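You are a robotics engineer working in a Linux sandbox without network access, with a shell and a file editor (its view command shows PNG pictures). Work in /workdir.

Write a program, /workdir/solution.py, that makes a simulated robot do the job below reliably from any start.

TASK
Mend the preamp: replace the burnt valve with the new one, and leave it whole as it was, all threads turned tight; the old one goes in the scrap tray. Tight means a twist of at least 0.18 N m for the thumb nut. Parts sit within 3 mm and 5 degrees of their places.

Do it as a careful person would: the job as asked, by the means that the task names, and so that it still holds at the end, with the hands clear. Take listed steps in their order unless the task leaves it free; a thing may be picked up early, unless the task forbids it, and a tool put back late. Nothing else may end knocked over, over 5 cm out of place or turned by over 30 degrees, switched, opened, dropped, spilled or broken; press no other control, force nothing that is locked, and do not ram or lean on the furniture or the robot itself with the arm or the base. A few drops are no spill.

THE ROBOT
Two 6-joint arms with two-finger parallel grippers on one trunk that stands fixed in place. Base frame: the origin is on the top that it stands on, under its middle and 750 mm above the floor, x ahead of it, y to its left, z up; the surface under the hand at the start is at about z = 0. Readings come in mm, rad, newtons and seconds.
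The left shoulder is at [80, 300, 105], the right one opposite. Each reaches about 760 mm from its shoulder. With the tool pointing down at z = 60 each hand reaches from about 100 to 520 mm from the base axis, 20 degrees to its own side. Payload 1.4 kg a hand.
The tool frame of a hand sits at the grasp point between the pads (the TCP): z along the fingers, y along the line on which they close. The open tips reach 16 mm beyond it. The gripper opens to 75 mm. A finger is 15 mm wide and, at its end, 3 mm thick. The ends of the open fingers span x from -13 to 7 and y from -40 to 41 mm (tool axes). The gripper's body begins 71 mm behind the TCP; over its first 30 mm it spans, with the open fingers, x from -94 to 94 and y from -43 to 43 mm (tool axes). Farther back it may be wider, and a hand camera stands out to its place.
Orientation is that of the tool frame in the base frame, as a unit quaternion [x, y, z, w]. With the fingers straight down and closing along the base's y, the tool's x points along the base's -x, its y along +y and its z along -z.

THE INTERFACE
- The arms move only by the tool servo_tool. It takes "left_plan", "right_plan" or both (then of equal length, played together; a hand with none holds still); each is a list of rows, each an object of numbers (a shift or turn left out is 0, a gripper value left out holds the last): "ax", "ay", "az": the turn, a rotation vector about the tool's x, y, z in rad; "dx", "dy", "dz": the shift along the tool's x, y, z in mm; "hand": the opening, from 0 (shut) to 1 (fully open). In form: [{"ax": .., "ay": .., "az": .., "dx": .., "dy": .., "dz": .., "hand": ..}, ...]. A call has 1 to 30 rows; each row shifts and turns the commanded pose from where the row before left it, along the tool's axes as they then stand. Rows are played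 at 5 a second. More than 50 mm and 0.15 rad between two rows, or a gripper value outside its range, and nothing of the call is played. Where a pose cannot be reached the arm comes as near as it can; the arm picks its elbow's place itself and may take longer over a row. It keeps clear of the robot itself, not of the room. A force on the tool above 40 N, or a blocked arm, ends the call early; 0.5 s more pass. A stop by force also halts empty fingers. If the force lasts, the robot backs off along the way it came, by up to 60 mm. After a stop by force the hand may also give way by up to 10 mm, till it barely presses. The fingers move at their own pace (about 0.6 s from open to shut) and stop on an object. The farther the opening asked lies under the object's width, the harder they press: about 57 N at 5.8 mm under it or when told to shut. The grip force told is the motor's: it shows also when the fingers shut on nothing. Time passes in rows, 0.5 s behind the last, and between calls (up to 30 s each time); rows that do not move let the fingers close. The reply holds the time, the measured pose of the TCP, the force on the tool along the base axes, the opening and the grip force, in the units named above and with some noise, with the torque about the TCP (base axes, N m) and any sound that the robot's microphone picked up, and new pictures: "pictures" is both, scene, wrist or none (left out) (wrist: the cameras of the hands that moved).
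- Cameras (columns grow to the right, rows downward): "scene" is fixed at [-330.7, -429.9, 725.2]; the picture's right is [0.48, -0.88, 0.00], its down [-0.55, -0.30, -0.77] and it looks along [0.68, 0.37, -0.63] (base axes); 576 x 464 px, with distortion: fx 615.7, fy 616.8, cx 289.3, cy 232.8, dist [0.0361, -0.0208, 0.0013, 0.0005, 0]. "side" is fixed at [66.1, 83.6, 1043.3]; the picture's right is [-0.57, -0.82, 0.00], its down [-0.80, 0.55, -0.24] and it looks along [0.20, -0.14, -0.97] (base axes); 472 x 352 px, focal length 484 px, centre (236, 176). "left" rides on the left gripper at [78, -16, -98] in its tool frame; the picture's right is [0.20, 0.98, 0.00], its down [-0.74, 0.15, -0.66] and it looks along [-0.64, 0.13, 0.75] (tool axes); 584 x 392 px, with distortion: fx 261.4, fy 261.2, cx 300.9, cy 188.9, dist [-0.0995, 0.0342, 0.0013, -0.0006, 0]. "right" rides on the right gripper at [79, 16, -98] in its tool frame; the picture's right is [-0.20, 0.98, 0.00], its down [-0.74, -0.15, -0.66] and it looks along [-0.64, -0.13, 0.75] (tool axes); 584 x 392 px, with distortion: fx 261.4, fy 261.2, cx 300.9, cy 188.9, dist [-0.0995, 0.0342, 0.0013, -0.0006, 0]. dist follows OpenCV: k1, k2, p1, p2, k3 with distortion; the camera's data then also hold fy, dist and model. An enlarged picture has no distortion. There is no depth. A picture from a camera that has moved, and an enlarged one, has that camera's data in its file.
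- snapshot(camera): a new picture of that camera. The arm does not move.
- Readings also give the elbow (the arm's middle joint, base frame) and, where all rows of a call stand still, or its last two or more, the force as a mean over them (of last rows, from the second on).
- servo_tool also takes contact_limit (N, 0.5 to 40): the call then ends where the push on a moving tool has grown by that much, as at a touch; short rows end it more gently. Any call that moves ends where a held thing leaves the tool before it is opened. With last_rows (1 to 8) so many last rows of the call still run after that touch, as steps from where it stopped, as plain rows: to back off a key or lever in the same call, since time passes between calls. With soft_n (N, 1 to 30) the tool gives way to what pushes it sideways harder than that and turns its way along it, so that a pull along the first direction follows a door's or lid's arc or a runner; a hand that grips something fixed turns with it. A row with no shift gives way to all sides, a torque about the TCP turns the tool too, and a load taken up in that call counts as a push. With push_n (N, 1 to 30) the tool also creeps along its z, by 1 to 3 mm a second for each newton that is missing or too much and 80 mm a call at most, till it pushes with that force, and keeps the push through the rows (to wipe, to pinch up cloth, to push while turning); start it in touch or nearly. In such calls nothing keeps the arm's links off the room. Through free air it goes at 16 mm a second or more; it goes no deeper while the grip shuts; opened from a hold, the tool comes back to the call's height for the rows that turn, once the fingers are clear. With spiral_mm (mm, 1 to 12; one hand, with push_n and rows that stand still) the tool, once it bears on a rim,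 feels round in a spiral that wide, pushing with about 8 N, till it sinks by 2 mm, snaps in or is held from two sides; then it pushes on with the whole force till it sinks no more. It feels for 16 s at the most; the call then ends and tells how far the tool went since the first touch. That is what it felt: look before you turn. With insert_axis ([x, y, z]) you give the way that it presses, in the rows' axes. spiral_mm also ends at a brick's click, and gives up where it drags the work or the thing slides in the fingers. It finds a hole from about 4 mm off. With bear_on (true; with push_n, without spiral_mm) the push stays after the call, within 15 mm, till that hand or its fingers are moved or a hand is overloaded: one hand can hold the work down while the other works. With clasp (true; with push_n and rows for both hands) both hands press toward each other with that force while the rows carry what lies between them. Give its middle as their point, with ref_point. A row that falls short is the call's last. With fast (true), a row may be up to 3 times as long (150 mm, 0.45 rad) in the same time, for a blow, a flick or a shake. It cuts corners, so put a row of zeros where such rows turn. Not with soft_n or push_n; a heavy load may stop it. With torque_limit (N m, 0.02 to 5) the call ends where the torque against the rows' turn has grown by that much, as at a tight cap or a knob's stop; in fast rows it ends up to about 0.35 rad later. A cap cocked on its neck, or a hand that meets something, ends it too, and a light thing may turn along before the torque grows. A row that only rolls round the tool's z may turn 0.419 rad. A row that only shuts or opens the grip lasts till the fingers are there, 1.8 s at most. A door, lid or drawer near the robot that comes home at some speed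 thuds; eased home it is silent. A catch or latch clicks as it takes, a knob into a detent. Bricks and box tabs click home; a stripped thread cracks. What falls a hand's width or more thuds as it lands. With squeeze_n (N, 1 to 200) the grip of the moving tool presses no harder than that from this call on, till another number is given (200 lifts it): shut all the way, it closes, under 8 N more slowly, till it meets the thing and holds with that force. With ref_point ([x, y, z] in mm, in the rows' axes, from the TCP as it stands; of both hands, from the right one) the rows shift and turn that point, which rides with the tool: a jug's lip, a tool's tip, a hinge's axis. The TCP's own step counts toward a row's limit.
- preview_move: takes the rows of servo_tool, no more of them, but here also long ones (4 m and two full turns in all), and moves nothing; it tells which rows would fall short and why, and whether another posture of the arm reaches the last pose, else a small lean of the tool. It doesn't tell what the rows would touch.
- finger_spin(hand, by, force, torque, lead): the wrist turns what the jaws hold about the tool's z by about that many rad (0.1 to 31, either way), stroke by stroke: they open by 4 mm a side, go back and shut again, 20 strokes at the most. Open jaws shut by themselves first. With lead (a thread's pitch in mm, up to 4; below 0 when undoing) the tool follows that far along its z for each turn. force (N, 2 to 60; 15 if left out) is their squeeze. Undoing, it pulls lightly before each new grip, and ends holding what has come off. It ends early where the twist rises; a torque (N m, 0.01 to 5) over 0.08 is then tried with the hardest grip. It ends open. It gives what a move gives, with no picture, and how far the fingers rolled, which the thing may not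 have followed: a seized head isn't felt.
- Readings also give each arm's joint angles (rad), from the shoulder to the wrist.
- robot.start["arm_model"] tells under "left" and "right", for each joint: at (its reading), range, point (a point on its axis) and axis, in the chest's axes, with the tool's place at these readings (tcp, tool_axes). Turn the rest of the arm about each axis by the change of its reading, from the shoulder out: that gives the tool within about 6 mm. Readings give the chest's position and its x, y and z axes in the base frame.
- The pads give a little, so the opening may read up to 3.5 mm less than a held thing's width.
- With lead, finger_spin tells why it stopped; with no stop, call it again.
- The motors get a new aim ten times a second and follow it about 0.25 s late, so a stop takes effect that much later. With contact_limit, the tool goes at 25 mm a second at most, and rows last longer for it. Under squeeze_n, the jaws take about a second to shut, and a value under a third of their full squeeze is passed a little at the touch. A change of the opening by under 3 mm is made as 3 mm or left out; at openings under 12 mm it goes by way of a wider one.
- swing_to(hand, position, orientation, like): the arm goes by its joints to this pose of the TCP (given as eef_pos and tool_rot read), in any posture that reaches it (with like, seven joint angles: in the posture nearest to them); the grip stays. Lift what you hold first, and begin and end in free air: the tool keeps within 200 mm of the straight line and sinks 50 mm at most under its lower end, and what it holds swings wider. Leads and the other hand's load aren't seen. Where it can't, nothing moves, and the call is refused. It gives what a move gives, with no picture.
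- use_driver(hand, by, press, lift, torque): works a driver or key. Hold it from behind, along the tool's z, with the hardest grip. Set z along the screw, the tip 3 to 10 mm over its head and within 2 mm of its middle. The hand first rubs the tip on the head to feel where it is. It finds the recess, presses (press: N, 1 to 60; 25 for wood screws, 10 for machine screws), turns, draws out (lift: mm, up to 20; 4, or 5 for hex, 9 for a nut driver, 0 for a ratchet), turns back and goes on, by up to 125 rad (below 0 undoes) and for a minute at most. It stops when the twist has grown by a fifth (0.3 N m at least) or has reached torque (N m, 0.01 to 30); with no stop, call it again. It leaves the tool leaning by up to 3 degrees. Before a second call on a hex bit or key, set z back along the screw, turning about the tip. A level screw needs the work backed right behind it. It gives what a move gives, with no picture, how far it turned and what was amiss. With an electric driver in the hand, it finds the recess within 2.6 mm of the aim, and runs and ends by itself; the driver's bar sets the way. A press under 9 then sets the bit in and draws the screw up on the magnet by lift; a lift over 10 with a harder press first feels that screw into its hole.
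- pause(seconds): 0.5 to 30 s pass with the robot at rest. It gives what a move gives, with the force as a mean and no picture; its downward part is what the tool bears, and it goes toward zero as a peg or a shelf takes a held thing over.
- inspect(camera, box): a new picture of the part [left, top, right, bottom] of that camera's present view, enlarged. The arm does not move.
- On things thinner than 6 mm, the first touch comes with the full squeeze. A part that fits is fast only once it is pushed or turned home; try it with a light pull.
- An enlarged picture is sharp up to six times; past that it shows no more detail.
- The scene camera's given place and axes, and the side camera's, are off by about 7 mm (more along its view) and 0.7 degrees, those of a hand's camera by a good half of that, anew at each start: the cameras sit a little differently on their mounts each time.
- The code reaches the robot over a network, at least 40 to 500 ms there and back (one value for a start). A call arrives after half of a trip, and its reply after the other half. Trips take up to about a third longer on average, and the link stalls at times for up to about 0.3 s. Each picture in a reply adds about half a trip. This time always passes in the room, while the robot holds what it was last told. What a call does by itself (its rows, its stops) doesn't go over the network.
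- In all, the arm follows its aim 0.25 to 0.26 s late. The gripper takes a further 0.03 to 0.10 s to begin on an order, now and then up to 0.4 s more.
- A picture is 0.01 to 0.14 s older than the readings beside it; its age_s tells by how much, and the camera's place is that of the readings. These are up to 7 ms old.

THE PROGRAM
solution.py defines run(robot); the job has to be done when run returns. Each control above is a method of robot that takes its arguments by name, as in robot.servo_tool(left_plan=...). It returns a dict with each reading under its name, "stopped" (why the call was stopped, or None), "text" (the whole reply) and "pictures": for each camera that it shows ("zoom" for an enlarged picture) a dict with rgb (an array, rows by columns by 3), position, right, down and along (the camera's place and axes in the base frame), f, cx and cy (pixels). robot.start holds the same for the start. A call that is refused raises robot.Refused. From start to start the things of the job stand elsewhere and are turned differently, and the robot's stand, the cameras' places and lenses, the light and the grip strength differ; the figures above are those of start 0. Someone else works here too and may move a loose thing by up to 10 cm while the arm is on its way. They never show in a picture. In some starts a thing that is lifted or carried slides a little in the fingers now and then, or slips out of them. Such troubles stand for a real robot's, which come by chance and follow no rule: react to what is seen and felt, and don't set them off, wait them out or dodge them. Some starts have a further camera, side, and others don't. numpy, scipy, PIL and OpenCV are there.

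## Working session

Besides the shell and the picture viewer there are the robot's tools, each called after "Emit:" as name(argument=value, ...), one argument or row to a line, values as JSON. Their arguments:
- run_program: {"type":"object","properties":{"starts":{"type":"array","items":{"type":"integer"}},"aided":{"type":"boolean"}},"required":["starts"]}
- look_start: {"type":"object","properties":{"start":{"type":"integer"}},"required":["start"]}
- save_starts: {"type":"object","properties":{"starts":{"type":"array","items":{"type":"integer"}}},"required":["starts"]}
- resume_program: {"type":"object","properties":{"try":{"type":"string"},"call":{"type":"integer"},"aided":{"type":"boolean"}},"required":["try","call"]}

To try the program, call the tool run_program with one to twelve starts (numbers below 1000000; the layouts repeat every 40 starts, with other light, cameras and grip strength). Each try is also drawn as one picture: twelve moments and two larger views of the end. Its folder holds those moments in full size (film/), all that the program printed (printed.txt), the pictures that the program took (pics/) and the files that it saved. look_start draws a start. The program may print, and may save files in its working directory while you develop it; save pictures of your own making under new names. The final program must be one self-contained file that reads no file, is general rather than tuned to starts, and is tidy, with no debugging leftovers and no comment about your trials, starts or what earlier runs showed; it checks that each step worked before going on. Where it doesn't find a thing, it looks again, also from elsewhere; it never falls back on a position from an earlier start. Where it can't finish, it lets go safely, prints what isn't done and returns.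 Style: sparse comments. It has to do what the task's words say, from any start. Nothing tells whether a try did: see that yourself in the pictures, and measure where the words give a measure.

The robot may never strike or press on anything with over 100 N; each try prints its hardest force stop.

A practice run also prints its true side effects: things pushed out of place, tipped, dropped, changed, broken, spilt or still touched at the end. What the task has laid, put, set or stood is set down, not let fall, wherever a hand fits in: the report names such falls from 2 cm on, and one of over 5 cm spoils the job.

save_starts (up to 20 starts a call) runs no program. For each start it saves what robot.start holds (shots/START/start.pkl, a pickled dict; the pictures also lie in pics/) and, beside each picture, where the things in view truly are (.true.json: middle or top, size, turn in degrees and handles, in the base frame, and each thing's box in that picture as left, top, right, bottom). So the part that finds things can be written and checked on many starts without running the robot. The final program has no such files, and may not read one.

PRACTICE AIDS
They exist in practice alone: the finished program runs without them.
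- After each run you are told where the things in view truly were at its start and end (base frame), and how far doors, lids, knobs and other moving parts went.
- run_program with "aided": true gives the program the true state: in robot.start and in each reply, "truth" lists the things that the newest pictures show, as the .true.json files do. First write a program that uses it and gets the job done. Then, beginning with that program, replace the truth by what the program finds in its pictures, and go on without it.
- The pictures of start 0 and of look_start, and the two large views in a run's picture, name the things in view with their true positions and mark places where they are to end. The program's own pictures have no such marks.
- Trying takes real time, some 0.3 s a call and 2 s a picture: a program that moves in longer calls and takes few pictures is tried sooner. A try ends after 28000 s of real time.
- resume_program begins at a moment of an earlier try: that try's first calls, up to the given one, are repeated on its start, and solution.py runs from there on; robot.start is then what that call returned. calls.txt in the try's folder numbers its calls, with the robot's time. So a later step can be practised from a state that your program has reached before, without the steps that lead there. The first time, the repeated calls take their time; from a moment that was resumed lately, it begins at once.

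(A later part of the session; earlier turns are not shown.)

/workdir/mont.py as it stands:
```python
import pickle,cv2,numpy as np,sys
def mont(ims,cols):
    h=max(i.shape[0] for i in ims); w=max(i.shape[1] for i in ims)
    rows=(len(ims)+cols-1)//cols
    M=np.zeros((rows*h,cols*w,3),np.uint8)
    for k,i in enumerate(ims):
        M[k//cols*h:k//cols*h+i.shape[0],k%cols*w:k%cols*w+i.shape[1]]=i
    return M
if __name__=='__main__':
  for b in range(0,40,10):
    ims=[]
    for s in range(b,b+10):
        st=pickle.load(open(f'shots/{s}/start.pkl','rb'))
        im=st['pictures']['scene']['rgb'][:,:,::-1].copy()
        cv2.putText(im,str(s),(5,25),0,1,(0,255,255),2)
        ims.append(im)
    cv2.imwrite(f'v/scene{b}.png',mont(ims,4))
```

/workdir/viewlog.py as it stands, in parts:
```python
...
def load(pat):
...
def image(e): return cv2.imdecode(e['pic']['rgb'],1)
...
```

```bash
cd /workdir; cat src/j0.py src/e4.py
```

```text
# ---------------------------------------------------------------- the things

def bulk(x, y, r, z0, z1):
    """A cylinder that is in the way but shows no dependable edges."""
    return Cylinder(x, y, r, z0, z1, ANY, False, False, False)


STUDS = np.array([[21.0, 0, 114], [-101.0, 0, 114]])
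SOCKETS = np.array([[-14.0, 0, 51], [-66.0, 0, 51]])
CAGE_AT = np.array([-40.0, 0, 36])
PITCH = 1.0
PREAMP = [Box((-130, -75, 2), (130, 75, 36), LIGHT, 2.7, creases=False, foot=False),
          Box((62.4, -4.7, 30), (120, 59.9, 87.8), DARK, 6, creases=False, foot=False),
          Cylinder(91, -42.2, 12, 36, 76.5, ANY, foot=False, sides=False)]
PREAMP += [bulk(x, y, 3, 36, 128) for x, y, _ in STUDS] + [bulk(x, y, 17, 36, z) for x, y, z in SOCKETS]
CAGE = [Box((-74.9, -27.8, 0), (74.9, 27.8, 78), DARK)]
NUT = [Cylinder(0, 0, 13.0, 5.1, 15.1, BRASS), bulk(0, 0, 7, 0, 5)]
VALVE = [Cylinder(0, 0, 15.5, 0.4, 19, DARK, top=False), bulk(0, 0, 14, 19, 54), bulk(0, 0, 10, -13.5, 58)]
HOLDER = [Box((-35, -35, 0), (35, 35, 20), WOOD, 1.7, creases=False)]
TRAY = [Box((-60, -75, 0), (60, 75, 30), RED, 2.5, creases=False)]
ROBOT = [bulk(0, 0, 50, 0, 90), bulk(0, 0, 30, 0, 600), bulk(60, 300, 60, 0, 150), bulk(60, -300, 60, 0, 150)]


class Thing:
    """A thing that stands on the table (on is None), sits on another one or is held by an arm."""

    def __init__(self, name, solids, on=None, at=None):
        self.name, self.solids, self.on, self.at = name, solids, on, at
        self.points = np.vstack([solid.points() for solid in solids])

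    @property
    def T(self):
        return self.at if self.on is None else self.on.T @ self.at

    @property
    def placed(self):
        return self.at is not None and (not isinstance(self.on, Thing) or self.on.placed)

    def put(self, on, T):
        self.on, self.at = on, T if on is None else inv(on.T) @ T


def turned(degrees):
    return [pose(turn=Z * rad(a)) for a in degrees]


def up(T, by):
    return pose(Z * by) @ T


def upright(T):
    return pose(T[:3, 3], Z * yaw_of(T))


# ---------------------------------------------------------------- the job

class Job:
    def __init__(self, robot):
        readings = dict(robot.start)
        self.right, self.left = Arm(robot, 'right', readings), Arm(robot, 'left', readings)
        self.preamp, self.holder, self.tray = Thing('preamp', PREAMP), Thing('holder', HOLDER), Thing('tray', TRAY)
        self.cage = Thing('cage', CAGE, self.preamp, pose(CAGE_AT))
        self.nuts = [Thing('nut', NUT, self.preamp, pose(p)) for p in STUDS]
        self.valves = [Thing('valve', VALVE, self.preamp, pose(p)) for p in SOCKETS]
        self.new = Thing('new valve', VALVE, self.holder, pose(Z * 20))
        self.things = [self.preamp, self.holder, self.tray, self.cage, self.new] + self.nuts + self.valves

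    # ------------------------------------------------------------ seeing

    def others(self, *skip, frame=np.eye(4)):
        return [Placed(solid, inv(frame) @ t.T) for t in self.things if t.placed and t not in skip
                for solid in t.solids]

    def outline(self, thing, without=()):
        """The outline of a thing with what sits on it, less what other things hide."""
        riders = [t for t in self.things if t.on is thing and t not in without]
        solids = thing.solids + [Placed(solid, t.at) for t in riders for solid in t.solids]
        return shape(solids, self.others(thing, *riders, frame=thing.T) if thing.placed else [])

    def accept(self, arm, thing, seen):
        if thing.solids is NUT:
            thing.put(None, upright(arm.camera @ seen))
        else:
            thing.put(None, arm.level(seen))

    def see(self, arm, thing, reach=12, without=()):
        """Measure a thing near where it is believed to be; tells whether it is there."""
        pic, T0 = arm.picture(), inv(arm.camera) @ thing.T
        if thing.solids is NUT:
            found = match(pic, self.outline(thing), T0, (10, 10, 4), (1, 1, 0.1), reach)
        else:
            found = match(pic, self.outline(thing, without), T0, 10, 4, reach, inv(T0)[:3, 3])
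        good = found.share > 0.62 and found.count > 25
        if good:
            self.accept(arm, thing, found.T)
        note(pic, thing.name, found.T)  #D
        log('see', thing.name, arm.side, pic.index, '%.2f' % found.share, found.count, thing.T[:3, 3], '%.2f' % np.degrees(yaw_of(thing.T)), 'tool in it', (inv(thing.T) @ arm.tool)[:3, 3], 'off', np.degrees(arm.offset))  #D
        return good

    def seek(self, arm, thing, centre, span, turns):
        """Search the present view for a thing that stands on the table."""
        pic = arm.picture()
        thing.on, thing.at, before = None, None, thing.at
        outline = self.outline(thing)
        fits = [fit([pic], outline, inv(arm.camera) @ T, 12, 4, reaches=(14, 10, 8, 6, 4, 3, 2, 2))
                for T in search(pic, arm.camera, outline, np.array(centre, float), span, turns)]
        found = max(fits, key=lambda f: f.count * f.share)
        good = found.share > 0.72 and found.count > 35
        thing.at = before
        if good:
            self.accept(arm, thing, found.T)
        note(pic, thing.name, found.T)  #D
        log('seek', thing.name, arm.side, pic.index, ['%.2f/%d' % (f.share, f.count) for f in fits], good and thing.T[:3, 3], good and np.degrees(yaw_of(thing.T)))  #D
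        return good

    def in_hand(self, arm, thing, zoom=None):
        """Measure how a held thing sits between the fingers."""
        T0 = inv(arm.mount) @ thing.at
        pic = arm.picture(zoom and arm.box(apply(T0, thing.solids[0].points().mean(0)), zoom))
        found = match(pic, shape(thing.solids), T0, 4, 3, 12)
        if found.share > 0.45:
            thing.at = arm.mount @ found.T
        note(pic, thing.name, found.T)  #D
        log('in hand', thing.name, pic.index, '%.2f' % found.share, found.count, inv(thing.at)[:3, 3], 'axis', np.degrees(thing.at[:2, 2]))  #D
        return found.share > 0.45

    # ------------------------------------------------------------ moving

    def load(self, arm):
        return [t for t in self.things if t.on is arm]

    def body(self, arm, opening):
        return np.vstack([arm.points(opening)] + [apply(t.at, t.points) for t in self.load(arm)])

    def travel(self, arm, goal, opening=None):
        """Go to a pose, as low over the things between as is safe."""
        start, obstacles = arm.tool, self.others(*self.load(arm)) + ROBOT
        points = self.body(arm, max(arm.width, opening or 0))
        middle = arm.forward((arm.q + arm.solve(goal, arm.zero)) / 2 + arm.offset)
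        middle[:3, 3] = (start[:3, 3] + goal[:3, 3]) / 2
        for height in np.arange(min(start[2, 3], goal[2, 3]), 215, 10):
            way = [up(T, max(0, height - T[2, 3])) for T in (start, middle, goal)]
            swept = np.array([apply(arm.forward(q + arm.offset), points) for q in arm.route(way, 20, since=way[0])])
            if clearance(swept, obstacles).min() > 12:
                break
        log('travel', arm.side, goal[:3, 3], 'height %.0f gap %.0f' % (height, clearance(swept, obstacles).min()))  #D
        return arm.move(*way, goal, opening=opening)

    def spot(self, arm, thing, near):
        """A free place on the table for the held thing, with room for the open hand."""
        obstacles, points = self.others(thing) + ROBOT, self.body(arm, OPEN)[::2]
        held = inv(upright(thing.T)) @ arm.tool
        places = []
        for x in range(90, 300, 15):
            for y in range(-240, 120, 15):
                roll = arm.bearing((x, y, 0)) - yaw_of(held @ pose(turn=Y * np.pi))
                places += [(pose((x, y, 0), Z * (roll + rad(a))), abs(a)) for a in (-60, -30, 0, 30, 60)]
        gaps = clearance(np.array([apply(T @ held, points) for T, _ in places]), obstacles)
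        costs = [norm(T[:2, 3] - near) + 0.3 * a - 8 * min(gap, 32) for (T, a), gap in zip(places, gaps)]
        for k in np.argsort(costs):
            if gaps[k] > 8 and arm.shortfall(up(places[k][0] @ held, 45)) < 1:
                log('spot', thing.name, places[k][0][:2, 3], np.degrees(yaw_of(places[k][0])), 'gap', gaps[k])  #D
                return places[k][0]
        raise Trouble(f'there is no free place for the {thing.name}')

    def set_down(self, arm, thing, T, opening):
        hand = T @ inv(thing.at)
        self.travel(arm, up(hand, 14))
        for depth in (7, 15):
            arm.move(up(hand, -depth), step=2.5, free=False)
            if arm.tool[2, 3] > hand[2, 3] - depth + 3.5:
                break
        hand = arm.tool
        arm.move(hand, free=False)
        thing.put(None, upright(thing.T))
        arm.grip(opening)
        arm.move(up(hand, thing.points[:, 2].max() + TIP + 12 - (inv(thing.T) @ hand)[2, 3]), step=10)
        self.see(arm, thing)

    # ------------------------------------------------------------ the nuts

    def roll_range(self, arm, p):
        """The widest arc of bearings, up to 200 degrees, over which the hand can stand upright at p."""
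        yaws = arm.bearing(p) + rad(np.arange(-110, 111, 10))
        short = np.array([arm.shortfall(hand_pose(p, yaw)) for yaw in yaws])
        for allowed in (0.7, 1.5, 2.5, 4, np.inf):
            runs = [(j - i, i, j) for i in range(len(yaws)) for j in range(i, min(i + 21, len(yaws)))
                    if short[i:j + 1].max() < allowed]
            if runs and max(runs)[0] >= 10 - allowed:
                break
        _, i, j = max(runs)
        log('range', np.degrees(yaws[[i, j]]), allowed)  #D
        return yaws[i], yaws[j]

    def unscrew(self, k):
        arm, nut = self.right, self.nuts[k]
        at = lambda z, yaw: hand_pose(apply(self.preamp.T, STUDS[k] + Z * z), yaw)
        arc = lambda z, a, b: [at(z, yaw) for yaw in np.linspace(a, b, int(abs(b - a) / 0.3) + 2)[1:]]
        z = 19.0
        first, last = self.roll_range(arm, at(z + 7, 0)[:3, 3])
        gain = PITCH * (last - first) / (2 * np.pi)
        self.travel(arm, at(44, first), 44)
        self.see(arm, self.preamp, 24)
        arm.move(at(z, first), step=6)
        for stroke in range(int(12 / gain)):
            if stroke % 4 == 0:
                self.see(arm, self.preamp, without=[nut])
                arm.move(at(z, first))
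            start = arm.tool[2, 3] + gain
            z += gain
            arm.move(*arc(z, first, last), at(z + 6, last), turn=0.4, opening=0, fast=stroke > 0, free=False)
            log('stroke', stroke, '%.1f' % z, 'rise %.1f' % (arm.tool[2, 3] - start), (inv(self.preamp.T) @ arm.tool)[:3, 3])  #D
            if arm.tool[2, 3] - start > 3.2:
                arm.move(at(z + 11, last), step=3, free=False)
                if arm.tool[2, 3] - start > 7:
                    break
            arm.move(at(z, last), free=False)
            arm.move(*arc(z, last, first), turn=0.4, opening=44, fast=True)
        else:
            raise Trouble('a nut does not come off')
        nut.on, nut.at = arm, inv(hand_pose(Z * 19, 0))
        arm.move(at(z + 22, last), step=5)
        self.in_hand(arm, nut, 2)
        self.set_down(arm, nut, self.spot(arm, nut, (200, 40)), 44)

    # ------------------------------------------------------------ the cage

    def choose(self, arm, thing, grasps, opening, rise):
        """The grasp, given in the thing's frame, that the arm reaches best with room for the hand."""
        obstacles, points = self.others(thing) + ROBOT, arm.points(opening)
        def cost(k):
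            hand = thing.T @ grasps[k]
            gap = clearance(apply(hand, points), obstacles)
            return arm.shortfall(hand) + 0.5 * arm.shortfall(up(hand, rise)) + max(0, 8 - gap) + 0.1 * k
        costs = [cost(k) for k in range(len(grasps))]
        log('choose', np.array(costs))  #D
        return grasps[int(np.argmin(costs))]

    def lift_cage(self):
        arm, cage = self.right, self.cage
        grasps = [hand_pose((0, 0, 46), yaw, rad(lean)) for lean in (0, 6, 12, 18) for yaw in (np.pi, 0)]
        grasp = self.choose(arm, cage, grasps, OPEN, 100)
        self.travel(arm, up(cage.T @ grasp, 66), OPEN)
        self.see(arm, self.preamp, 24)
        arm.move(up(cage.T @ grasp, 66), cage.T @ grasp, step=10)
        self.see(arm, self.preamp)
        arm.settle(cage.T @ grasp, 1.5)
        arm.grip(0, 40)
        hand = arm.tool
        cage.put(arm, cage.T)
        foot = cage.at[:3, 3]
        arm.move(up(hand, 18), step=3, free=False)
        self.in_hand(arm, cage)
        self.see(arm, self.preamp)
        arm.move(self.preamp.T @ pose(CAGE_AT + Z * 102) @ inv(cage.at), step=8, point=foot)
        self.in_hand(arm, cage)
        self.see(arm, self.preamp)
        self.set_down(arm, cage, self.spot(arm, cage, (120, -130)), OPEN)

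    def survey(self):
        right, left = self.right, self.left
        for arm in (right, left):
            log('camera', arm.find_camera(), arm.mount[:3, 3])
        right.move(up(right.tool, 160 - right.tool[2, 3]), hand_pose((260, -300, 165), 0), hand_pose((200, -200, 168), rad(20)))
        left.move(up(left.tool, 160 - left.tool[2, 3]), hand_pose((260, 290, 165), 0), hand_pose((215, 205, 160), rad(-10)))
        if not self.seek(right, self.preamp, (270, -160, 0), 90, turned(range(-130, -49, 5))):
            raise Trouble('no preamp')
        self.seek(right, self.tray, (290, -380, 0), 90, turned(range(0, 180, 7)))
        self.seek(left, self.holder, (280, 180, 0), 180, turned(range(-135, -45, 13)))

@guarded
def run(robot):
    job=Job(robot);R,L=job.right,job.left
    job.survey();checkpoint(job,'nut0')
    job.unscrew(0);checkpoint(job,'nut1')
    job.unscrew(1);checkpoint(job,'cage')
    job.lift_cage();checkpoint(job,'open')
    P=job.preamp
    def views(tag):
        TAG[0]=tag
        for p,yaw,lean in(((-40,-40,150),90,0),((-30,-75,110),100,25),((-14,0,150),180,0)):
            job.travel(R,P.T@hand_pose(p,rad(yaw),rad(lean)),OPEN if not job.load(R) else None);job.see(R,P,24)
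            z=R.picture(R.box(apply(inv(R.camera)@P.T,(-35,0,70)),2.2));note(z,'preamp',inv(R.camera)@P.T)
    views('both')
    old=job.valves[0];G=hand_pose((0,0,44),np.pi,rad(15))
    job.travel(R,up(old.T@G,50),44);job.see(R,P);R.move(up(old.T@G,50),old.T@G,step=8);job.see(R,P);R.settle(old.T@G);R.grip(0,35)
    TAG[0]='pull';old.put(R,old.T);h=R.tool
    for d in range(5,45,5):
        R.move(up(h,d),step=2,free=False)
        if R.tool[2,3]-h[2,3]>16:break
    job.in_hand(R,old,2);R.move(up(h,30),step=5);R.move(up(h,60),step=10);job.see(R,P);checkpoint(job,'pulled')
    T=job.tray.T;yaw=yaw_of(T)+np.pi/2;yaw=wrap(yaw,np.pi);F=pose(T[:3,3],Z*yaw)
    job.travel(R,F@hand_pose((0,0,110),0,rad(-20)));job.see(R,job.tray,30);T=job.tray.T;F=pose(T[:3,3],Z*(wrap(yaw_of(T)+np.pi/2,np.pi)))
    TAG[0]='lay';h=F@hand_pose((10,0,0),0,rad(-20));low=apply(h@old.at,old.points)[:,2].min();h=up(h,4-low)
    R.move(up(h,15),step=10);R.grip(0,10);R.move(up(h,-2),step=2.5,free=False);R.picture()
    tip=apply(h@old.at,(0,0,-13.5));a0=np.arccos((h@old.at)[2,2]);rr=norm(h[:3,3]-tip);tip=apply(inv(F),tip)
    R.move(*[F@hand_pose((tip[0]+rr*np.sin(a),0,4+rr*np.cos(a)+15*s),0,rad(-20)*(1-s)) for s,a in zip(np.linspace(0,1,8),np.linspace(a0,np.pi/2,8))],step=4,free=False)
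    R.picture();tru(R,camera='right');h=R.tool;R.grip(50);old.at=None;old.on=None;R.move(up(h,70),step=10);R.picture();tru(R,camera='right')
    checkpoint(job,'laid')
    views('empty')
```

```bash
cd /workdir; cat src/e3.py; cat mk.sh lg.sh viewlog.py dv.py fake.py tr.py; ls runs/011_start8
```

```text
WOOD=(0.9,0.1,-0.6);RED=(1,-1,0)
HOLDER=[Box((-35,-35,0),(35,35,20),WOOD,1.5)]
def run(robot):
    job=Job(robot);R,L=job.right,job.left
    tr=lambda n:[pose(t['centre'][:2]+[0],Z*rad(t['yaw'])) for t in robot.start['truth'] if t['name']==n][0]
    job.preamp.T=tr('preamp');H=tr('valve holder');TR=tr('scrap tray')
    log(R.find_camera(),L.find_camera())
    R.move(pose(Z*30)@R.tool,hand_pose((260,-300,165),0),hand_pose((200,-200,168),rad(20)))
    TAG[0]='survey';job.see_preamp(R,40)
    TAG[0]='tray'
    for yaw,z,back in((-40,150,60),(0,130,30),(30,110,0)):
        R.move(hand_pose(TR[:3,3]+Z*z-X*back,rad(yaw)));R.picture()
    R.move(hand_pose((200,-200,168),rad(20)))
    def seeH(tag,reach=14):
        nonlocal H
        TAG[0]=tag;pic=L.picture();T0=inv(L.camera)@H
        f=match(pic,shape(HOLDER,[Cylinder(0,0,16,20,78,ANY)]),T0,10,3,reach,inv(T0)[:3,3]);note(pic,'holder',f.T)
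        if f.share>.5: H=L.level(f.T)
        log('holder',pic.index,f.share,f.count,H[:3,3],np.degrees(yaw_of(H)),np.degrees(L.offset))
        z=L.picture(L.box(apply(inv(L.camera)@H,(0,0,40)),2.2));note(z,'holder',f.T)
    L.move(pose(Z*30)@L.tool,hand_pose((260,290,165),0),hand_pose((215,205,160),rad(-10)))
    seeH('lsurvey',40)
    for b,d,z,lean in((0,60,120,0),(-50,50,110,0),(0,70,70,30),(-70,60,70,35)):
        a=rad(b);L.move(hand_pose(H[:3,3]+Z*z-d*np.array([np.cos(a),np.sin(a),0]),a,rad(lean)));seeH('h')
    G=hand_pose((0,0,64),rad(35),rad(25))
    L.move(pose(Z*45)@L.tool);L.move(H@G@pose(-Z*40),opening=50);seeH('pre')
    L.move(H@G,step=6);seeH('at');L.settle(H@G);L.grip(0,15);seeH('grip')
    L.move(pose(Z*10)@L.tool,step=2,free=False);L.move(pose(Z*30)@L.tool,step=5);seeH('up');tru(L,camera='left')
    L.move(pose(Z*30)@L.tool,hand_pose((215,20,130),rad(-30),rad(25)));TAG[0]='show';L.picture()
    for p,yaw,lean in(((160,-90,120),60,35),((130,-70,70),60,55)):
        R.move(hand_pose(p,rad(yaw),rad(lean)));R.picture();R.picture(R.box(apply(inv(R.camera),L.tool[:3,3]-Z*25),3))
    tru(L,camera='left')
cat src/v0.py src/a0.py src/dbg.py src/j0.py src/$1.py > solution.py; python3 -m py_compile solution.py; date
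# lg.sh run from to
awk -v a=$2 -v b=$3 '/^  [0-9]+ /{n=$1} n>=a&&n<=b' runs/$1*/log.txt | sed -E "s/\['stops so far: [0-9]+'\]//; s/ rt [0-9]+//; s/ lag \[[^]]*\]//; s/ off \[.*//; s/  +/ /g" | cut -c1-${4:-170}
import sys,pickle,glob
from mont import *
def load(pat):
    d=glob.glob(f'/workdir/runs/{pat}*')[0];L=[]
    with open(d+'/pics.pkl','rb') as f:
        while True:
            try:L.append(pickle.load(f))
            except Exception:break
    try:
        with open(d+'/fits.pkl','rb') as f:
            while True:
                i,n,T=pickle.load(f)[:3];L[i].setdefault('fits',{})[n]=T
    except Exception:pass
    return L
def image(e): return cv2.imdecode(e['pic']['rgb'],1)
if __name__=='__main__':
    ims=[]
    for pat in sys.argv[1].split(','):
        L=load(pat);sel=sys.argv[3:]
        for i,e in enumerate(L):
            if sel and e['tag'] not in sel and str(i) not in sel and str(i-len(L)) not in sel: continue
            im=((image(e)[:,:,::-1]/255)**0.75*255).astype(np.uint8).copy(); cv2.putText(im,f"{i} {e['tag']}",(5,20),0,.7,(0,255,255),2); ims.append(im)
    cv2.imwrite('v/a.png',mont(ims,int(sys.argv[2])))
    print(len(L),len(ims))
import pickle,glob,sys
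exec(open('/workdir/src/v0.py').read())
from mont import mont
np.set_printoptions(precision=2,suppress=True,linewidth=170)
def toolpose(rd,side):
    T=np.eye(4);T[:3,:3]=Rotation.from_quat(rd[side+'_tool_rot']).as_matrix();T[:3,3]=rd[side+'_eef_pos'];return T
def draw(pic,outline,T,sc=2,im=None,gamma=0.7):
    if im is None:
        im=cv2.resize(((pic.rgb[:,:,::-1]/255)**gamma*255).astype(np.uint8),None,fx=sc,fy=sc,interpolation=cv2.INTER_CUBIC)
    rows,uv,n=in_picture(pic,outline(inv(T)[:3,3]),T)
    if len(rows)==0: return im
    o,c=seek_edges(pic,rows,uv,n,2)
    for p,a,b in zip(uv,o,c):
        q=((p+0.5)*sc-0.5)*16
        cv2.circle(im,(int(q[0]),int(q[1])),16,(0,255,0) if abs(a)<1 and b>0.15 else (0,0,255),-1,cv2.LINE_AA,4)
    return im
def logs(pat): return pickle.load(open(glob.glob(f'/workdir/runs/{pat}/log.pkl')[0],'rb'))
NOM={'right':pose([78.6,16.3,-98.3],rad([-29.51,-36.24,96.81])),'left':pose([78.6,-16.3,-98.7],rad([-34.34,-27.98,74.72]))}
_V,_G=pickle.load(open('/workdir/fing.pkl','rb'))
def mount(side,s):
    x=[g[2] for g in _G if g[:2]==(side,s)][0];return NOM[side]@pose(x[:3],x[3:])
def hide_hand(pic,M,w,side):
    m=np.array([1,1 if side=='right' else -1,1])
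    for a,sg in((_V[:7],-1),(_V[7:14],1)):
        for idx in ((2,3,4,5,6),(0,1,2,6)):
            pic.hide(apply(inv(M),(np.vstack([a[list(idx)]]+([[[7,0,-70],[-45,0,-70],[6,sg*25,-72]]] if 0 in idx else [[[7,0,-13]]]))+sg*Y*w/2)*m))
    pic.hide(apply(inv(M),np.array([[7,-62,-64],[7,0,-64],[0,62,-70],[25,62,-100],[25,-62,-100]])*m))
def truth_pose(tr,name='preamp'):
    t=[t for t in tr if t['name']==name][0];return pose(t['centre'][:2]+[0],Z*rad(t['yaw']))
def bundle(views,make,p,sig,reaches=(4,3,2,2),pose_sig=(5,2),verbose=True):
    """views: [pics,T]; make(p)->solids,screens"""
    p=np.array(p,float);p0=p.copy();sig=np.array(sig,float);n=len(p)
    for reach in reaches:
        H=np.diag(1/sig**2);g=-(p-p0)/sig**2;keep=[];allr=[]
        for v in views:
            T=v[1];eye=inv(T)[:3,3];sol,scr=make(p)
            base=[s.outline(eye) for s in sol]
            vis=np.concatenate([~blocked(b[:,:3],eye,[o for o in list(sol)+list(scr) if o is not s]) for b,s in zip(base,sol)])
            rows=np.vstack(base);dP=[]
            for k in range(n):
                for h in (1e-3,-1e-3):
                    pp=p.copy();pp[k]+=h;r2=np.vstack([s.outline(eye) for s in make(pp)[0]])
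                    if r2.shape==rows.shape:dP.append((r2[:,:3]-rows[:,:3])/h);break
                else:dP.append(0*rows[:,:3])
            JJ=[];oo=[];cc=[]
            for pic in v[0]:
                r,uv,nn=in_picture(pic,np.c_[rows,np.arange(len(rows))][vis],T);idx=r[:,12].astype(int);r=r[:,:12]
                if len(r)==0:continue
                o,c=seek_edges(pic,r,uv,nn,reach)
                J=[((pic.project(apply(T,r[:,:3]+0.01*d[idx]))-uv)*nn).sum(1)/0.01 for d in dP]
                J+=[((pic.project(apply(T@pose(d[:3],d[3:]),r[:,:3]))-uv)*nn).sum(1)/d.sum() for d in np.diag([.01]*3+[1e-4]*3)]
                JJ.append(np.array(J).T);oo.append(o);cc.append(c)
            J=np.vstack(JJ);o=np.concatenate(oo);c=np.concatenate(cc)
            w=c/(1+(o/(reach/3))**2)**2;allr.append(o[c>.3])
            A=J.T@(J*w[:,None]);b=J.T@(w*o)
            Ai=np.linalg.inv(A[n:,n:]+np.diag(1/np.r_[[pose_sig[0]]*3,[rad(pose_sig[1])]*3]**2))
            H+=A[:n,:n]-A[:n,n:]@Ai@A[n:,:n];g+=b[:n]-A[:n,n:]@Ai@b[n:];keep.append((Ai,A[n:,:n],b[n:]))
        d=np.linalg.solve(H,g);p+=d
        for v,(Ai,B,b) in zip(views,keep):
            x=Ai@(b-B@d);v[1]=v[1]@pose(x[:3],x[3:])
    if verbose:print('mad',np.median(np.abs(np.concatenate(allr))),'\n',p,'\n',np.sqrt(np.diag(np.linalg.inv(H)))*0.3)
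    return p
def onplane(pic,T,uv,z):
    C=inv(T);d=pic.rays(uv)@C[:3,:3].T;return C[:3,3]+d*((z-C[2,3])/d[:,2])[:,None]
import viewlog
def getpic(e):
    p=object.__new__(Picture);p.__dict__.update(e['pic']);p.rgb=cv2.imdecode(e['pic']['rgb'],1).astype(np.float32);p.hidden=cv2.imdecode(e['pic']['hidden'],0);return p
def load(pat):
    L=viewlog.load(pat)
    return L
def crop(im,pic,T,P,half,sc):
    u,v=(pic.project(apply(T,P))*sc).astype(int);h=int(half*sc)
    im=cv2.copyMakeBorder(im,h,h,h,h,cv2.BORDER_CONSTANT);return im[v:v+2*h,u:u+2*h]
"""kinematic stand-in: perfect arm, blank pictures; for catching slips of the pen"""
import pickle,sys,os
from tr import truth
os.makedirs('/tmp/fk',exist_ok=True)
src=open('/workdir/solution.py').read();os.chdir('/tmp/fk')
for f in os.listdir('.'):os.remove(f)
exec(src)
class Fake:
    class Refused(Exception):pass
    def __init__(s,n): s.start=pickle.load(open(f'/workdir/shots/{n}/start.pkl','rb'));s.n=n
CMD={};ROWS=[0]
def _call(self,name,**o):
    T=CMD.setdefault(id(self),self.forward(self.q));q=self.q;off=self.offset;self.offset=0*off
    rows=o.get(self.side+'_plan',[]);assert name!='servo_tool' or 0<len(rows)<=30;ROWS[0]+=len(rows)+3
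    for r in rows:
        g=lambda ks:np.array([r.get(k,0) for k in ks]);d,a=g(('dx','dy','dz')),g(('ax','ay','az'));p=3 if o.get('fast') else 1
        assert norm(d)<=50*p and norm(a)<=.15*p,(d,a)
        T=T@pose(d,a)
        if 'hand' in r:self.readings[self.side+'_width']=max(r['hand']*75,26)
    if rows:q=self.aim.copy()
    self.offset=off;CMD[id(self)]=T;qq=self.read('joint angles');qq[self.used]=q;self.readings[self.side+'_joint angles']=qq
    return dict(stopped=None,text='')
Arm.call=_call;Arm.led=lambda s,p:p
Job.see=lambda *a,**k:True;Job.in_hand=lambda *a,**k:True
def make(n):
    job=Job(Fake(n));T=truth(n)
    for th,name,alt in((job.preamp,'preamp',0),(job.tray,'scrap tray',(300,-380)),(job.holder,'valve holder',(290,190))):
        t=[t for t in T if t['name']==name];th.at=pose(t[0]['centre'][:2]+[0],Z*rad(t[0]['yaw'])) if t else pose((*alt,0),-Z*1.57)
    job.right.move(hand_pose((200,-200,168),rad(20)));job.left.move(hand_pose((215,205,160),rad(-10)))
    return job
if __name__=='__main__':
    log=lambda *a:print(*a) if a[0] in('spot','range','choose','travel') else None
    for n in map(int,sys.argv[1:]):
        t=time.time();job=make(n);print('--',n,job.preamp.T[:2,3],np.degrees(yaw_of(job.preamp.T)));job.unscrew(0);job.unscrew(1);job.lift_cage();print(time.time()-t,ROWS[0]/5)
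import json,pickle
import numpy as np
def truth(s):
    T={}
    for c in ['scene','side','left','right']:
        try: d=json.load(open(f'/workdir/shots/{s}/pics/000_{c}.true.json'))
        except: continue
        for t in d['things']:
            if 'centre' in t: T[(t['name'],tuple(t['centre']))]=t
    return list(T.values())
if __name__=='__main__':
  for s in range(40):
    T=truth(s)
    st=pickle.load(open(f'shots/{s}/start.pkl','rb'))
    g=lambda n:[ (int(t['centre'][0]),int(t['centre'][1]),int(t['yaw'])) for t in T if t['name']==n]
    print(s,len(st['pictures']),'pre',g('preamp'),'burnt',g('burnt valve'),'v',g('valve'),'tray',g('scrap tray'), 'R',np.round(st['right_eef_pos']),'L',np.round(st['left_eef_pos']), sorted(set(t['name'] for t in T if 'plug' not in t['name'] and 'lead' not in t['name'])-{'preamp','burnt valve','valve','scrap tray','thumb nut','valve cage','valve holder'}))
calls.txt
ck_cage.pkl
ck_laid.pkl
ck_nut0.pkl
ck_nut1.pkl
ck_open.pkl
ck_pulled.pkl
film
film.png
fits.pkl
log.txt
pics
pics.pkl
printed.txt
solution.py
```

View /workdir/start0/pics/000_scene.png

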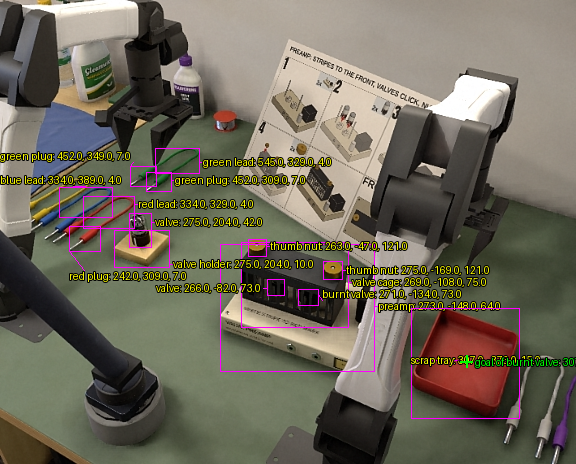

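```bash
cd /workdir; grep -v '^  [0-9]' runs/011_start8/log.txt | cut -c1-200 | head -90
```

```text
camera 0.925 [ 78.31  16.12 -96.4 ]
camera 0.925 [ 77.38 -14.13 -95.58]
seek preamp right 2 ['0.95/298', '0.35/116', '0.33/113', '0.95/298', '0.29/86', '0.29/109'] [ 281.16 -149.42   -0.  ] -86.37462206923341
seek tray right 3 ['0.88/119', '0.88/119', '0.88/119', '0.82/112', '0.47/51', '0.47/54'] [ 315.11 -367.26    0.  ] 92.04281214968684
seek holder left 4 ['0.97/94', '0.97/94', '0.98/95', '0.96/93', '0.98/96', '0.44/43'] [313.67 222.54  -0.  ] -96.46535773704187
CHECK nut0 call 7
range [-59.78 140.22] 0.7
travel right [ 282.49 -170.37  158.  ] height 158 gap 21
see preamp right 5 0.95 233 [ 282.57 -151.02    0.  ] -86.59 tool in it [ 18.78   2.67 156.65] off [-0.   -0.07  0.   -2.13 -1.35  0.  ]
see preamp right 6 0.93 151 [ 282.36 -152.71    0.  ] -86.56 tool in it [ 20.95  -1.26 133.25] off [-0.   -0.13 -0.06 -1.85 -1.12  0.  ]
stroke 0 19.6 rise 1.6 [ 19.39   0.8  134.77]
stroke 1 20.1 rise 0.9 [ 18.75  -0.16 134.18]
stroke 2 20.7 rise 1.8 [ 18.67   0.06 135.95]
stroke 3 21.2 rise 1.3 [ 20.36   1.24 136.91]
see preamp right 7 0.96 154 [ 281.99 -151.91    0.  ] -86.55 tool in it [ 20.97   0.6  134.78] off [-0.   -0.09 -0.01 -2.05 -1.26  0.  ]
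stroke 4 21.8 rise 1.9 [ 20.4    1.47 136.8 ]
stroke 5 22.3 rise 1.0 [ 19.66   1.28 137.47]
stroke 6 22.9 rise 0.8 [ 19.66   1.3  137.29]
stroke 7 23.4 rise 0.5 [ 19.45   0.68 137.62]
see preamp right 8 0.95 159 [ 282.09 -151.69    0.  ] -86.63 tool in it [ 21.59  -0.44 137.61] off [-0.   -0.12 -0.05 -1.94 -1.27  0.  ]
stroke 8 24.0 rise 1.2 [ 19.86   1.1  139.34]
stroke 9 24.6 rise 0.8 [ 20.13   0.96 139.56]
stroke 10 25.1 rise 5.2 [ 20.09   0.95 144.  ]
in hand nut 9 0.77 30 [ 0.87 -0.33 18.06] axis [-1.05  0.31]
spot nut [195.  45.] 68.64307699304446 gap 36.33428862921855
travel right [195.62  45.69  32.06] height 152 gap 14
see nut right 10 0.00 0 [192.78  44.62  93.16] 68.77 tool in it [ 1.19 -0.31 40.7 ] off [-0.   -0.12 -0.05 -1.94 -1.27  0.  ]
CHECK nut1 call 56
range [-40.94 159.06] 0.7
travel right [276.15 -50.87 158.  ] height 154 gap 15
see preamp right 11 0.89 360 [ 284.16 -151.45   -0.  ] -86.57 tool in it [-100.34   -3.21  156.27] off [-0.    0.03  0.08 -1.82 -1.44  0.  ]
see preamp right 12 0.88 259 [ 284.13 -151.4    -0.  ] -86.62 tool in it [-99.79  -0.71 132.95] off [-0.    0.03  0.07 -1.95 -1.34  0.  ]
stroke 0 19.6 rise 1.9 [-101.17    2.12  135.62]
stroke 1 20.1 rise 0.5 [-102.42    0.62  134.9 ]
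stroke 2 20.7 rise 0.8 [-101.36    2.04  135.97]
stroke 3 21.2 rise 1.5 [-102.84    0.54  137.29]
see preamp right 13 0.89 262 [ 283.85 -151.52   -0.  ] -86.58 tool in it [-101.53   -0.57  136.22] off [-0.    0.1   0.13 -1.86 -1.43  0.  ]
stroke 4 21.8 rise 1.0 [-101.26    2.3   137.11]
stroke 5 22.3 rise 0.4 [-101.09    3.06  137.13]
stroke 6 22.9 rise 1.6 [-100.66    2.71  138.02]
stroke 7 23.4 rise 0.5 [-101.28    1.94  138.74]
see preamp right 14 0.89 266 [ 283.71 -150.98   -0.  ] -86.53 tool in it [-100.78   -0.48  138.59] off [-0.    0.06  0.1  -1.87 -1.32  0.  ]
stroke 8 24.0 rise 0.9 [-101.32    1.97  138.56]
stroke 9 24.6 rise 0.8 [-100.78    2.21  139.53]
stroke 10 25.1 rise 3.7 [-100.99    2.25  143.05]
in hand nut 15 0.57 23 [-0.9  -0.26 19.04] axis [-0.44 -0.68]
spot nut [ 120. -105.] 72.91878331872707 gap 35.559742442128105
travel right [ 119.98 -105.93   33.04] height 143 gap 12
see nut right 16 0.83 54 [ 119.33 -107.24    0.67] 72.94 tool in it [ 1.27 -1.21 42.58] off [-0.    0.06  0.1  -1.87 -1.32  0.  ]
CHECK cage call 105
choose [ 2.29  4.22  0.69  9.37  0.4  14.61  0.6  19.93]
travel right [ 281.29 -111.05  148.  ] height 143 gap 14
see preamp right 17 1.00 157 [ 284.2  -150.61   -0.  ] -86.65 tool in it [-39.48  -0.1  148.66] off [-0.    0.03  0.07 -1.76 -1.56  0.02]
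see preamp right 18 0.96 134 [ 283.09 -149.93    0.  ] -86.39 tool in it [-39.38   0.06  81.1 ] off [-0.   -0.02  0.02 -1.81 -1.64  0.02]
in hand cage 19 0.89 74 [-0.21  0.35 44.9 ] axis [-11.79  -0.08]
see preamp right 20 0.98 42 [ 283.7  -149.44   -0.  ] -86.50 tool in it [-38.39  -1.08  95.25] off [-0.    0.08  0.12 -1.82 -1.47  0.01]
in hand cage 21 0.95 79 [-0.22  0.33 44.84] axis [-11.79  -0.01]
see preamp right 22 0.00 0 [ 283.7  -149.44   -0.  ] -86.50 tool in it [-40.02   0.7  179.4 ] off [-0.    0.08  0.12 -1.82 -1.47  0.01]
spot cage [ 105. -165.] -168.42184735177682 gap 16.03602782039196
travel right [ 105.29 -165.28   58.84] height 189 gap 16
see cage right 23 0.84 67 [ 107.96 -150.84   -0.  ] -175.18 tool in it [ -3.09   1.37 111.87] off [-0.    0.11  0.37 -2.46 -1.12  0.02]
CHECK open call 123
travel right [ 241.33 -111.96  150.  ] height 112 gap 19
see preamp right 24 0.91 187 [ 285.6  -150.87   -0.  ] -86.50 tool in it [-41.09 -40.42 151.75] off [-0.   -0.06  0.21 -2.42 -1.02  0.02]
travel right [ 208.91 -125.51  110.  ] height 110 gap 36
see preamp right 26 0.94 186 [ 282.86 -147.46   -0.  ] -86.60 tool in it [-27.7  -74.61 109.42] off [-0.   -0.04  0.23 -2.3  -1.84  0.13]
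travel right [ 282.03 -133.49  150.  ] height 149 gap 17
see preamp right 28 0.97 154 [ 284.22 -151.31   -0.  ] -86.70 tool in it [-16.98  -0.36 151.23] off [-0.   -0.12  0.16 -2.19 -1.55  0.13]
travel right [ 283.41 -137.33  145.  ] height 145 gap 33
see preamp right 30 0.96 132 [ 283.07 -151.36   -0.  ] -86.69 tool in it [-12.18  -0.77 145.36] off [-0.   -0.2   0.08 -1.73 -1.53  0.16]
see preamp right 31 0.94 127 [ 282.91 -151.47   -0.  ] -86.87 tool in it [-13.27  -0.23  94.46] off [-0.   -0.16  0.12 -1.77 -1.44  0.15]
in hand valve 32 0.77 27 [-2.56  0.92 39.18] axis [-14.65   0.24]
see preamp right 33 1.00 91 [ 281.64 -149.76   -0.  ] -86.49 tool in it [-13.3    0.05 153.93] off [-0.   -0.22  0.05 -1.62 -1.6   0.16]
CHECK pulled call 148
travel right [ 315.11 -367.26  110.  ] height 200 gap 19
see tray right 34 0.90 91 [ 310.59 -364.47   -0.  ] 91.40 tool in it [ -2.91  -6.4  107.27] off [-0.   -0.08  0.07 -2.93 -1.8   0.16]
  TRUTH [('preamp', [275.0, -154.0, 64.0], -88.0, 0), ('valve cage', [99.0, -154.0, 39.0], -177.0, 0), ('valve', [273.0, -88.0, 73.0], -88.0, 0), ('valve', [301.0, 227.0, 42.0], -95.0, 0), ('thumb nut
  TRUTH [('preamp', [275.0, -154.0, 64.0], -88.0, 0), ('valve cage', [99.0, -154.0, 39.0], -177.0, 0), ('valve', [273.0, -88.0, 73.0], -88.0, 0), ('valve', [301.0, 227.0, 42.0], -95.0, 0), ('thumb nut
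CHECK laid call 161
travel right [ 239.27 -112.29  150.  ] height 160 gap 19
see preamp right 38 0.93 162 [ 284.52 -149.4    -0.  ] -86.42 tool in it [-37.72 -45.67 149.61] off [-0.   -0.08  0.08 -2.24 -1.15  0.16]
travel right [ 207.79 -124.15  110.  ] height 110 gap 36
see preamp right 40 0.95 163 [ 282.86 -148.      0.  ] -86.84 tool in it [-27.89 -74.66 109.45] off [-0.   -0.01  0.21 -2.31 -1.68  0.25]
travel right [ 282.09 -134.02  150.  ] height 149 gap 17
see preamp right 42 0.97 141 [ 284.12 -151.47    0.  ] -86.85 tool in it [-16.39   0.56 150.84] off [-0.   -0.08  0.16 -2.14 -1.42  0.25]
```

```bash
cd /workdir; python3 - <<'E'
import viewlog,cv2,numpy as np
from mont import mont
ims=[]
for r in ('011_start8','011_start2','011_start22'):
    L=viewlog.load(r);ids=[i for i,e in enumerate(L) if e['tag']=='both']
    for i in (ids[1],ids[3],ids[5]) if len(ids)>5 else ():
        im=viewlog.image(L[i])[:,:,::-1];ims.append(cv2.resize(im,None,fx=.75,fy=.75,interpolation=cv2.INTER_AREA))
cv2.imwrite('v/a.png',mont(ims,3))
E
sh lg.sh 011_start8 48 56 330
```

```text
 48 right=3 t 106.9 [ 282.8 -172. 150.5] F [ 0.4 0. -2. ] T [0.05 0.01 0.02] w 25.4 59.8 
 49 right=3 t 108.1 [ 283.7 -172.6 160.1] F [-0.7 -0.6 -1.3] T [-0.01 -0.03 0.02] w 25.4 59.8 
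in hand nut 9 0.77 30 [ 0.87 -0.33 18.06] axis [-1.05 0.31]
spot nut [195. 45.] 68.64307699304446 gap 36.33428862921855
travel right [195.62 45.69 32.06] height 152 gap 14
 51 right=15 t 112.7 [194.6 47.1 132. ] F [0.6 1.5 1. ] T [-0.01 0. 0.03] w 25.2 60.1 ['right hand out of reach, approached as far as the arm can: row 12 (row 12: the arm would meet the other arm; short by 9.0 mm and 0.017 rad)']
 52 right=30 t 116.5 [193.5 45.2 111.2] F [-0.2 0.8 0.2] T [-0.02 0. -0.02] w 25.2 60.3 ['right hand out of reach, approached as far as the arm can: row 16 (row 16: the arm would meet the other arm; short by 3.0 mm and 0.0 rad)']
 53 right=1 t 117.3 [193.5 45.2 111.2] F [ 0. 1.2 -0.3] T [-0.02 0.03 -0.01] w 25.2 59.6 
 54 right=1 squee=200 t 118.3 [193.7 44.9 111. ] F [1. 1.4 0.9] T [-0.01 0.02 0.03] w 44.2 0.1 ['heard: thud']
 55 right=3 t 119.5 [193.5 45.6 133.9] F [ 0.4 1.6 -0.4] T [ 0.01 -0.04 0. ] w 44.2 0.0 
see nut right 10 0.00 0 [192.78 44.62 93.16] 68.77 tool in it [ 1.19 -0.31 40.7 ]
CHECK nut1 call 56
range [-40.94 159.06] 0.7
travel right [276.15 -50.87 158. ] height 154 gap 15
```

View /workdir/v/a.png

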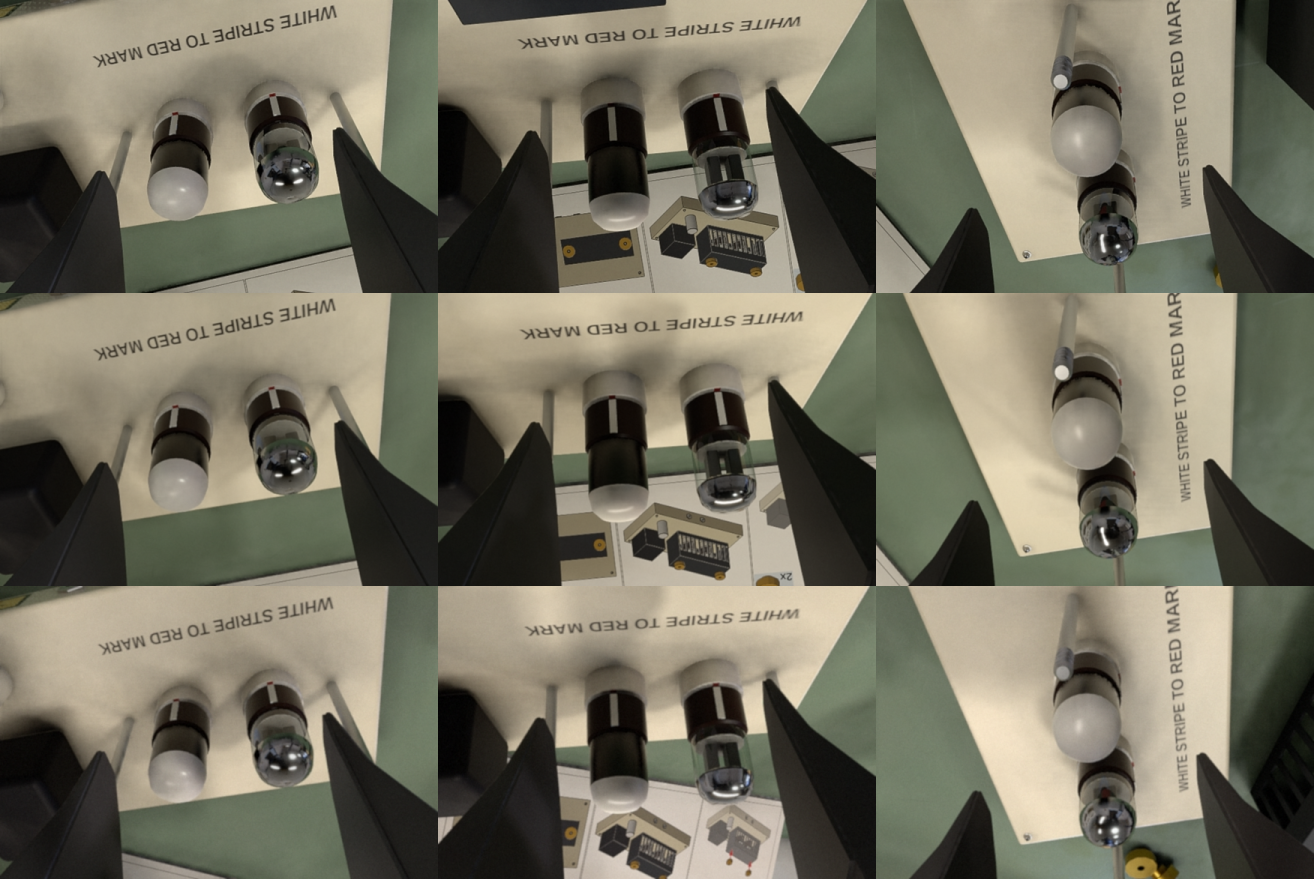

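```bash
cd /workdir; grep -l finger_spin runs/*/calls.txt; grep -h finger_spin runs/*/calls.txt | cut -c1-200 | head -8; grep -h -i -E 'rolled|spin' runs/*/printed.txt runs/*/log.txt | cut -c1-420 | head -6; sh lg.sh 011_start8 138 161 150; sh lg.sh 011_start8 10 17 150
```

```text
runs/007_start8/calls.txt
18 76.5 s finger_spin
21 122.8 s finger_spin
24 211.0 s finger_spin
27 274.9 s finger_spin
30 344.7 s finger_spin
33 403.9 s finger_spin
  18 finger {'hand': 'right', 'by': -6.28, 'force': 30, 'lead': -1.0, 'torque': 0.6} t 76.5 tool [ 283.95 -172.34  132.98] F [ 1.   0.1 -0.3] T [-0.02  0.01 -0.02] w 74.6 0.1  ['fingers rolled: -6.283', 'strokes: 4']
  21 finger {'hand': 'right', 'by': -6.28, 'force': 30, 'lead': -1.0, 'torque': 0.6} t 122.8 tool [ 284.63 -171.54  135.34] F [-0.2  0.4 -0.2] T [0.01 0.   0.01] w 61.2 0.0  ['fingers rolled: -6.283', 'strokes: 4']
  24 finger {'hand': 'right', 'by': -6.28, 'force': 30, 'lead': -1.0, 'torque': 0.6} t 211.0 tool [ 288.11 -172.37  130.24] F [-0.3  0.4  0.6] T [ 0.03 -0.02 -0.01] w 74.6 0.2  ['fingers rolled: -6.213', 'strokes: 5']
  27 finger {'hand': 'right', 'by': -6.28, 'force': 30, 'lead': -1.0, 'torque': 0.6} t 274.9 tool [ 285.74 -170.64  130.57] F [ 0.6  0.3 -0.7] T [ 0.04 -0.02  0.  ] w 74.9 0.1  ['fingers rolled: -6.109', 'strokes: 3']
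  30 finger {'hand': 'right', 'by': -6.28, 'force': 30, 'lead': -1.0, 'torque': 0.6} t 344.7 tool [ 289.58 -167.45  133.41] F [0.6 0.7 0.2] T [ 0.03 -0.02  0.02] w 74.9 0.0  ['fingers rolled: -6.283', 'strokes: 3']
  33 finger {'hand': 'right', 'by': -6.28, 'force': 30, 'lead': -1.0, 'torque': 0.6} t 403.9 tool [ 285.81 -170.88  135.43] F [-1.   0.1 -0.1] T [ 0.04 -0.01 -0.01] w 74.9 0.1  ['fingers rolled: -6.283', 'strokes: 3']
 138 right=12 t 278.3 [ 282.6 -137.2 96. ] F [-0.9 -0.9 -0.8] T [-0.04 0.03 -0.01] w 43.7 0.2 
 139 right=12 t 281.3 [ 283.3 -136.6 95. ] F [ 0.1 -0.2 0.2] T [0.01 0.03 0.01] w 43.7 0.0 
 140 right=12 t 284.3 [ 281.4 -137.1 94. ] F [-0.4 0.8 -0.5] T [-0.02 0. 0.01] w 43.7 0.1 
 141 right=1 squee=35 t 285.7 [ 282.2 -136.9 94.5] F [ 0.2 -0.8 -1. ] T [ 0.02 0.15 -0.01] w 27.8 33.3 
 142 right=3 t 286.9 [ 282.2 -137.6 99.8] F [ 0.3 -0.6 -0.6] T [ 0.02 0.02 -0.03] w 27.8 33.5 ['heard: pop']
 143 right=3 t 288.1 [ 282. -136.4 105.1] F [-0.3 -0.2 -1.3] T [-0.04 0.02 0.02] w 27.8 33.0 
 144 right=3 t 289.3 [ 282.6 -137.3 111.1] F [-0.5 -0.7 -1.2] T [ 0.01 -0.02 -0.02] w 27.8 32.9 
in hand valve 32 0.77 27 [-2.56 0.92 39.18] axis [-14.65 0.24]
 146 right=3 t 290.6 [ 282.3 -136.9 125.7] F [-0.1 -0.3 -2. ] T [ 0.01 -0.01 0. ] w 27.8 33.7 
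 147 right=3 t 292.0 [ 281.5 -136.6 153.4] F [1.1 0.3 0.2] T [0.02 0.03 0.03] w 27.8 33.1 
see preamp right 33 1.00 91 [ 281.64 -149.76 -0. ] -86.49 tool in it [-13.3 0.05 153.93]
CHECK pulled call 148
travel right [ 315.11 -367.26 110. ] height 200 gap 19
 149 right=20 t 297.3 [ 312. -366.9 110.3] F [0.3 0.2 0.7] T [0. 0.04 0.01] w 27.8 33.2 
see tray right 34 0.90 91 [ 310.59 -364.47 -0. ] 91.40 tool in it [ -2.91 -6.4 107.27]
 151 right=5 t 299.1 [ 321.9 -364.1 64.9] F [-1.4 0.9 0.6] T [-0.01 0.01 0. ] w 27.8 33.2 
 152 right=1 squee=10 t 299.9 [ 321.8 -364.4 65. ] F [-0.7 0.2 0.6] T [ 0.02 0. -0.03] w 28.1 13.9 
 153 right=7 t 301.9 [ 322.7 -364.3 51.4] F [ 1.8 -1.1 3. ] T [0.03 0.03 0.01] w 28.1 13.8 
 155 right=16 t 305.8 [ 343.7 -364.7 20.3] F [0.6 0.7 1.4] T [ 0.02 0.07 -0.03] w 28.3 9.6 
 TRUTH [('preamp', [275.0, -154.0, 64.0], -88.0, 0), ('valve cage', [99.0, -154.0, 39.0], -177.0, 0), ('valve', [273.0, -88.0, 73.0], -88.0, 0), ('val
 158 right=1 squee=200 t 307.1 [ 341.4 -363.4 18.6] F [ 0.1 -0.6 1.2] T [ 0. 0.01 -0.02] w 50.4 0.1 
 159 right=8 t 309.3 [ 344.4 -365.5 89.8] F [-0.2 0. -0.4] T [-0.02 -0.01 0.01] w 50.4 0.2 
 TRUTH [('preamp', [275.0, -154.0, 64.0], -88.0, 0), ('valve cage', [99.0, -154.0, 39.0], -177.0, 0), ('valve', [273.0, -88.0, 73.0], -88.0, 0), ('val
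CHECK laid call 161
travel right [ 239.27 -112.29 150. ] height 160 gap 19
 10 right=4 t 17.6 [ 283. -172.8 132.9] F [1.4 1. 0.8] T [0. 0.03 0.01] w 43.9 0.0 
see preamp right 6 0.93 151 [ 282.36 -152.71 0. ] -86.56 tool in it [ 20.95 -1.26 133.25]
 12 right=1 t 18.9 [ 281.8 -173.9 132.6] F [ 0.5 -0.2 -0.2] T [-0.04 -0.02 0. ] w 43.9 0.1 
 13 right=27 fast=False t 25.1 [ 284.3 -172. 134.8] F [-0.5 -1.3 -6.3] T [ 0.16 -0.27 0. ] w 25.7 59.6 
stroke 0 19.6 rise 1.6 [ 19.39 0.8 134.77]
 14 right=1 t 25.9 [ 285.4 -172. 134.4] F [1.7 3.2 3. ] T [-0.33 0.36 -0.08] w 25.7 59.6 
 15 right=13 fast=True t 29.3 [ 285.1 -173.3 132.7] F [1.6 0.4 0.8] T [-0.01 0.02 0.04] w 43.7 0.1 
 16 right=14 fast=True t 32.9 [ 283.3 -171.4 134.2] F [ 0.7 -1.6 -7.4] T [ 0.06 -0.09 -0.01] w 25.4 59.9 
stroke 1 20.1 rise 0.9 [ 18.75 -0.16 134.18]
 17 right=1 t 33.7 [ 284.7 -170.9 134. ] F [ 2.2 0.9 -0.9] T [-0.14 0.36 -0.02] w 25.4 60.1 
```

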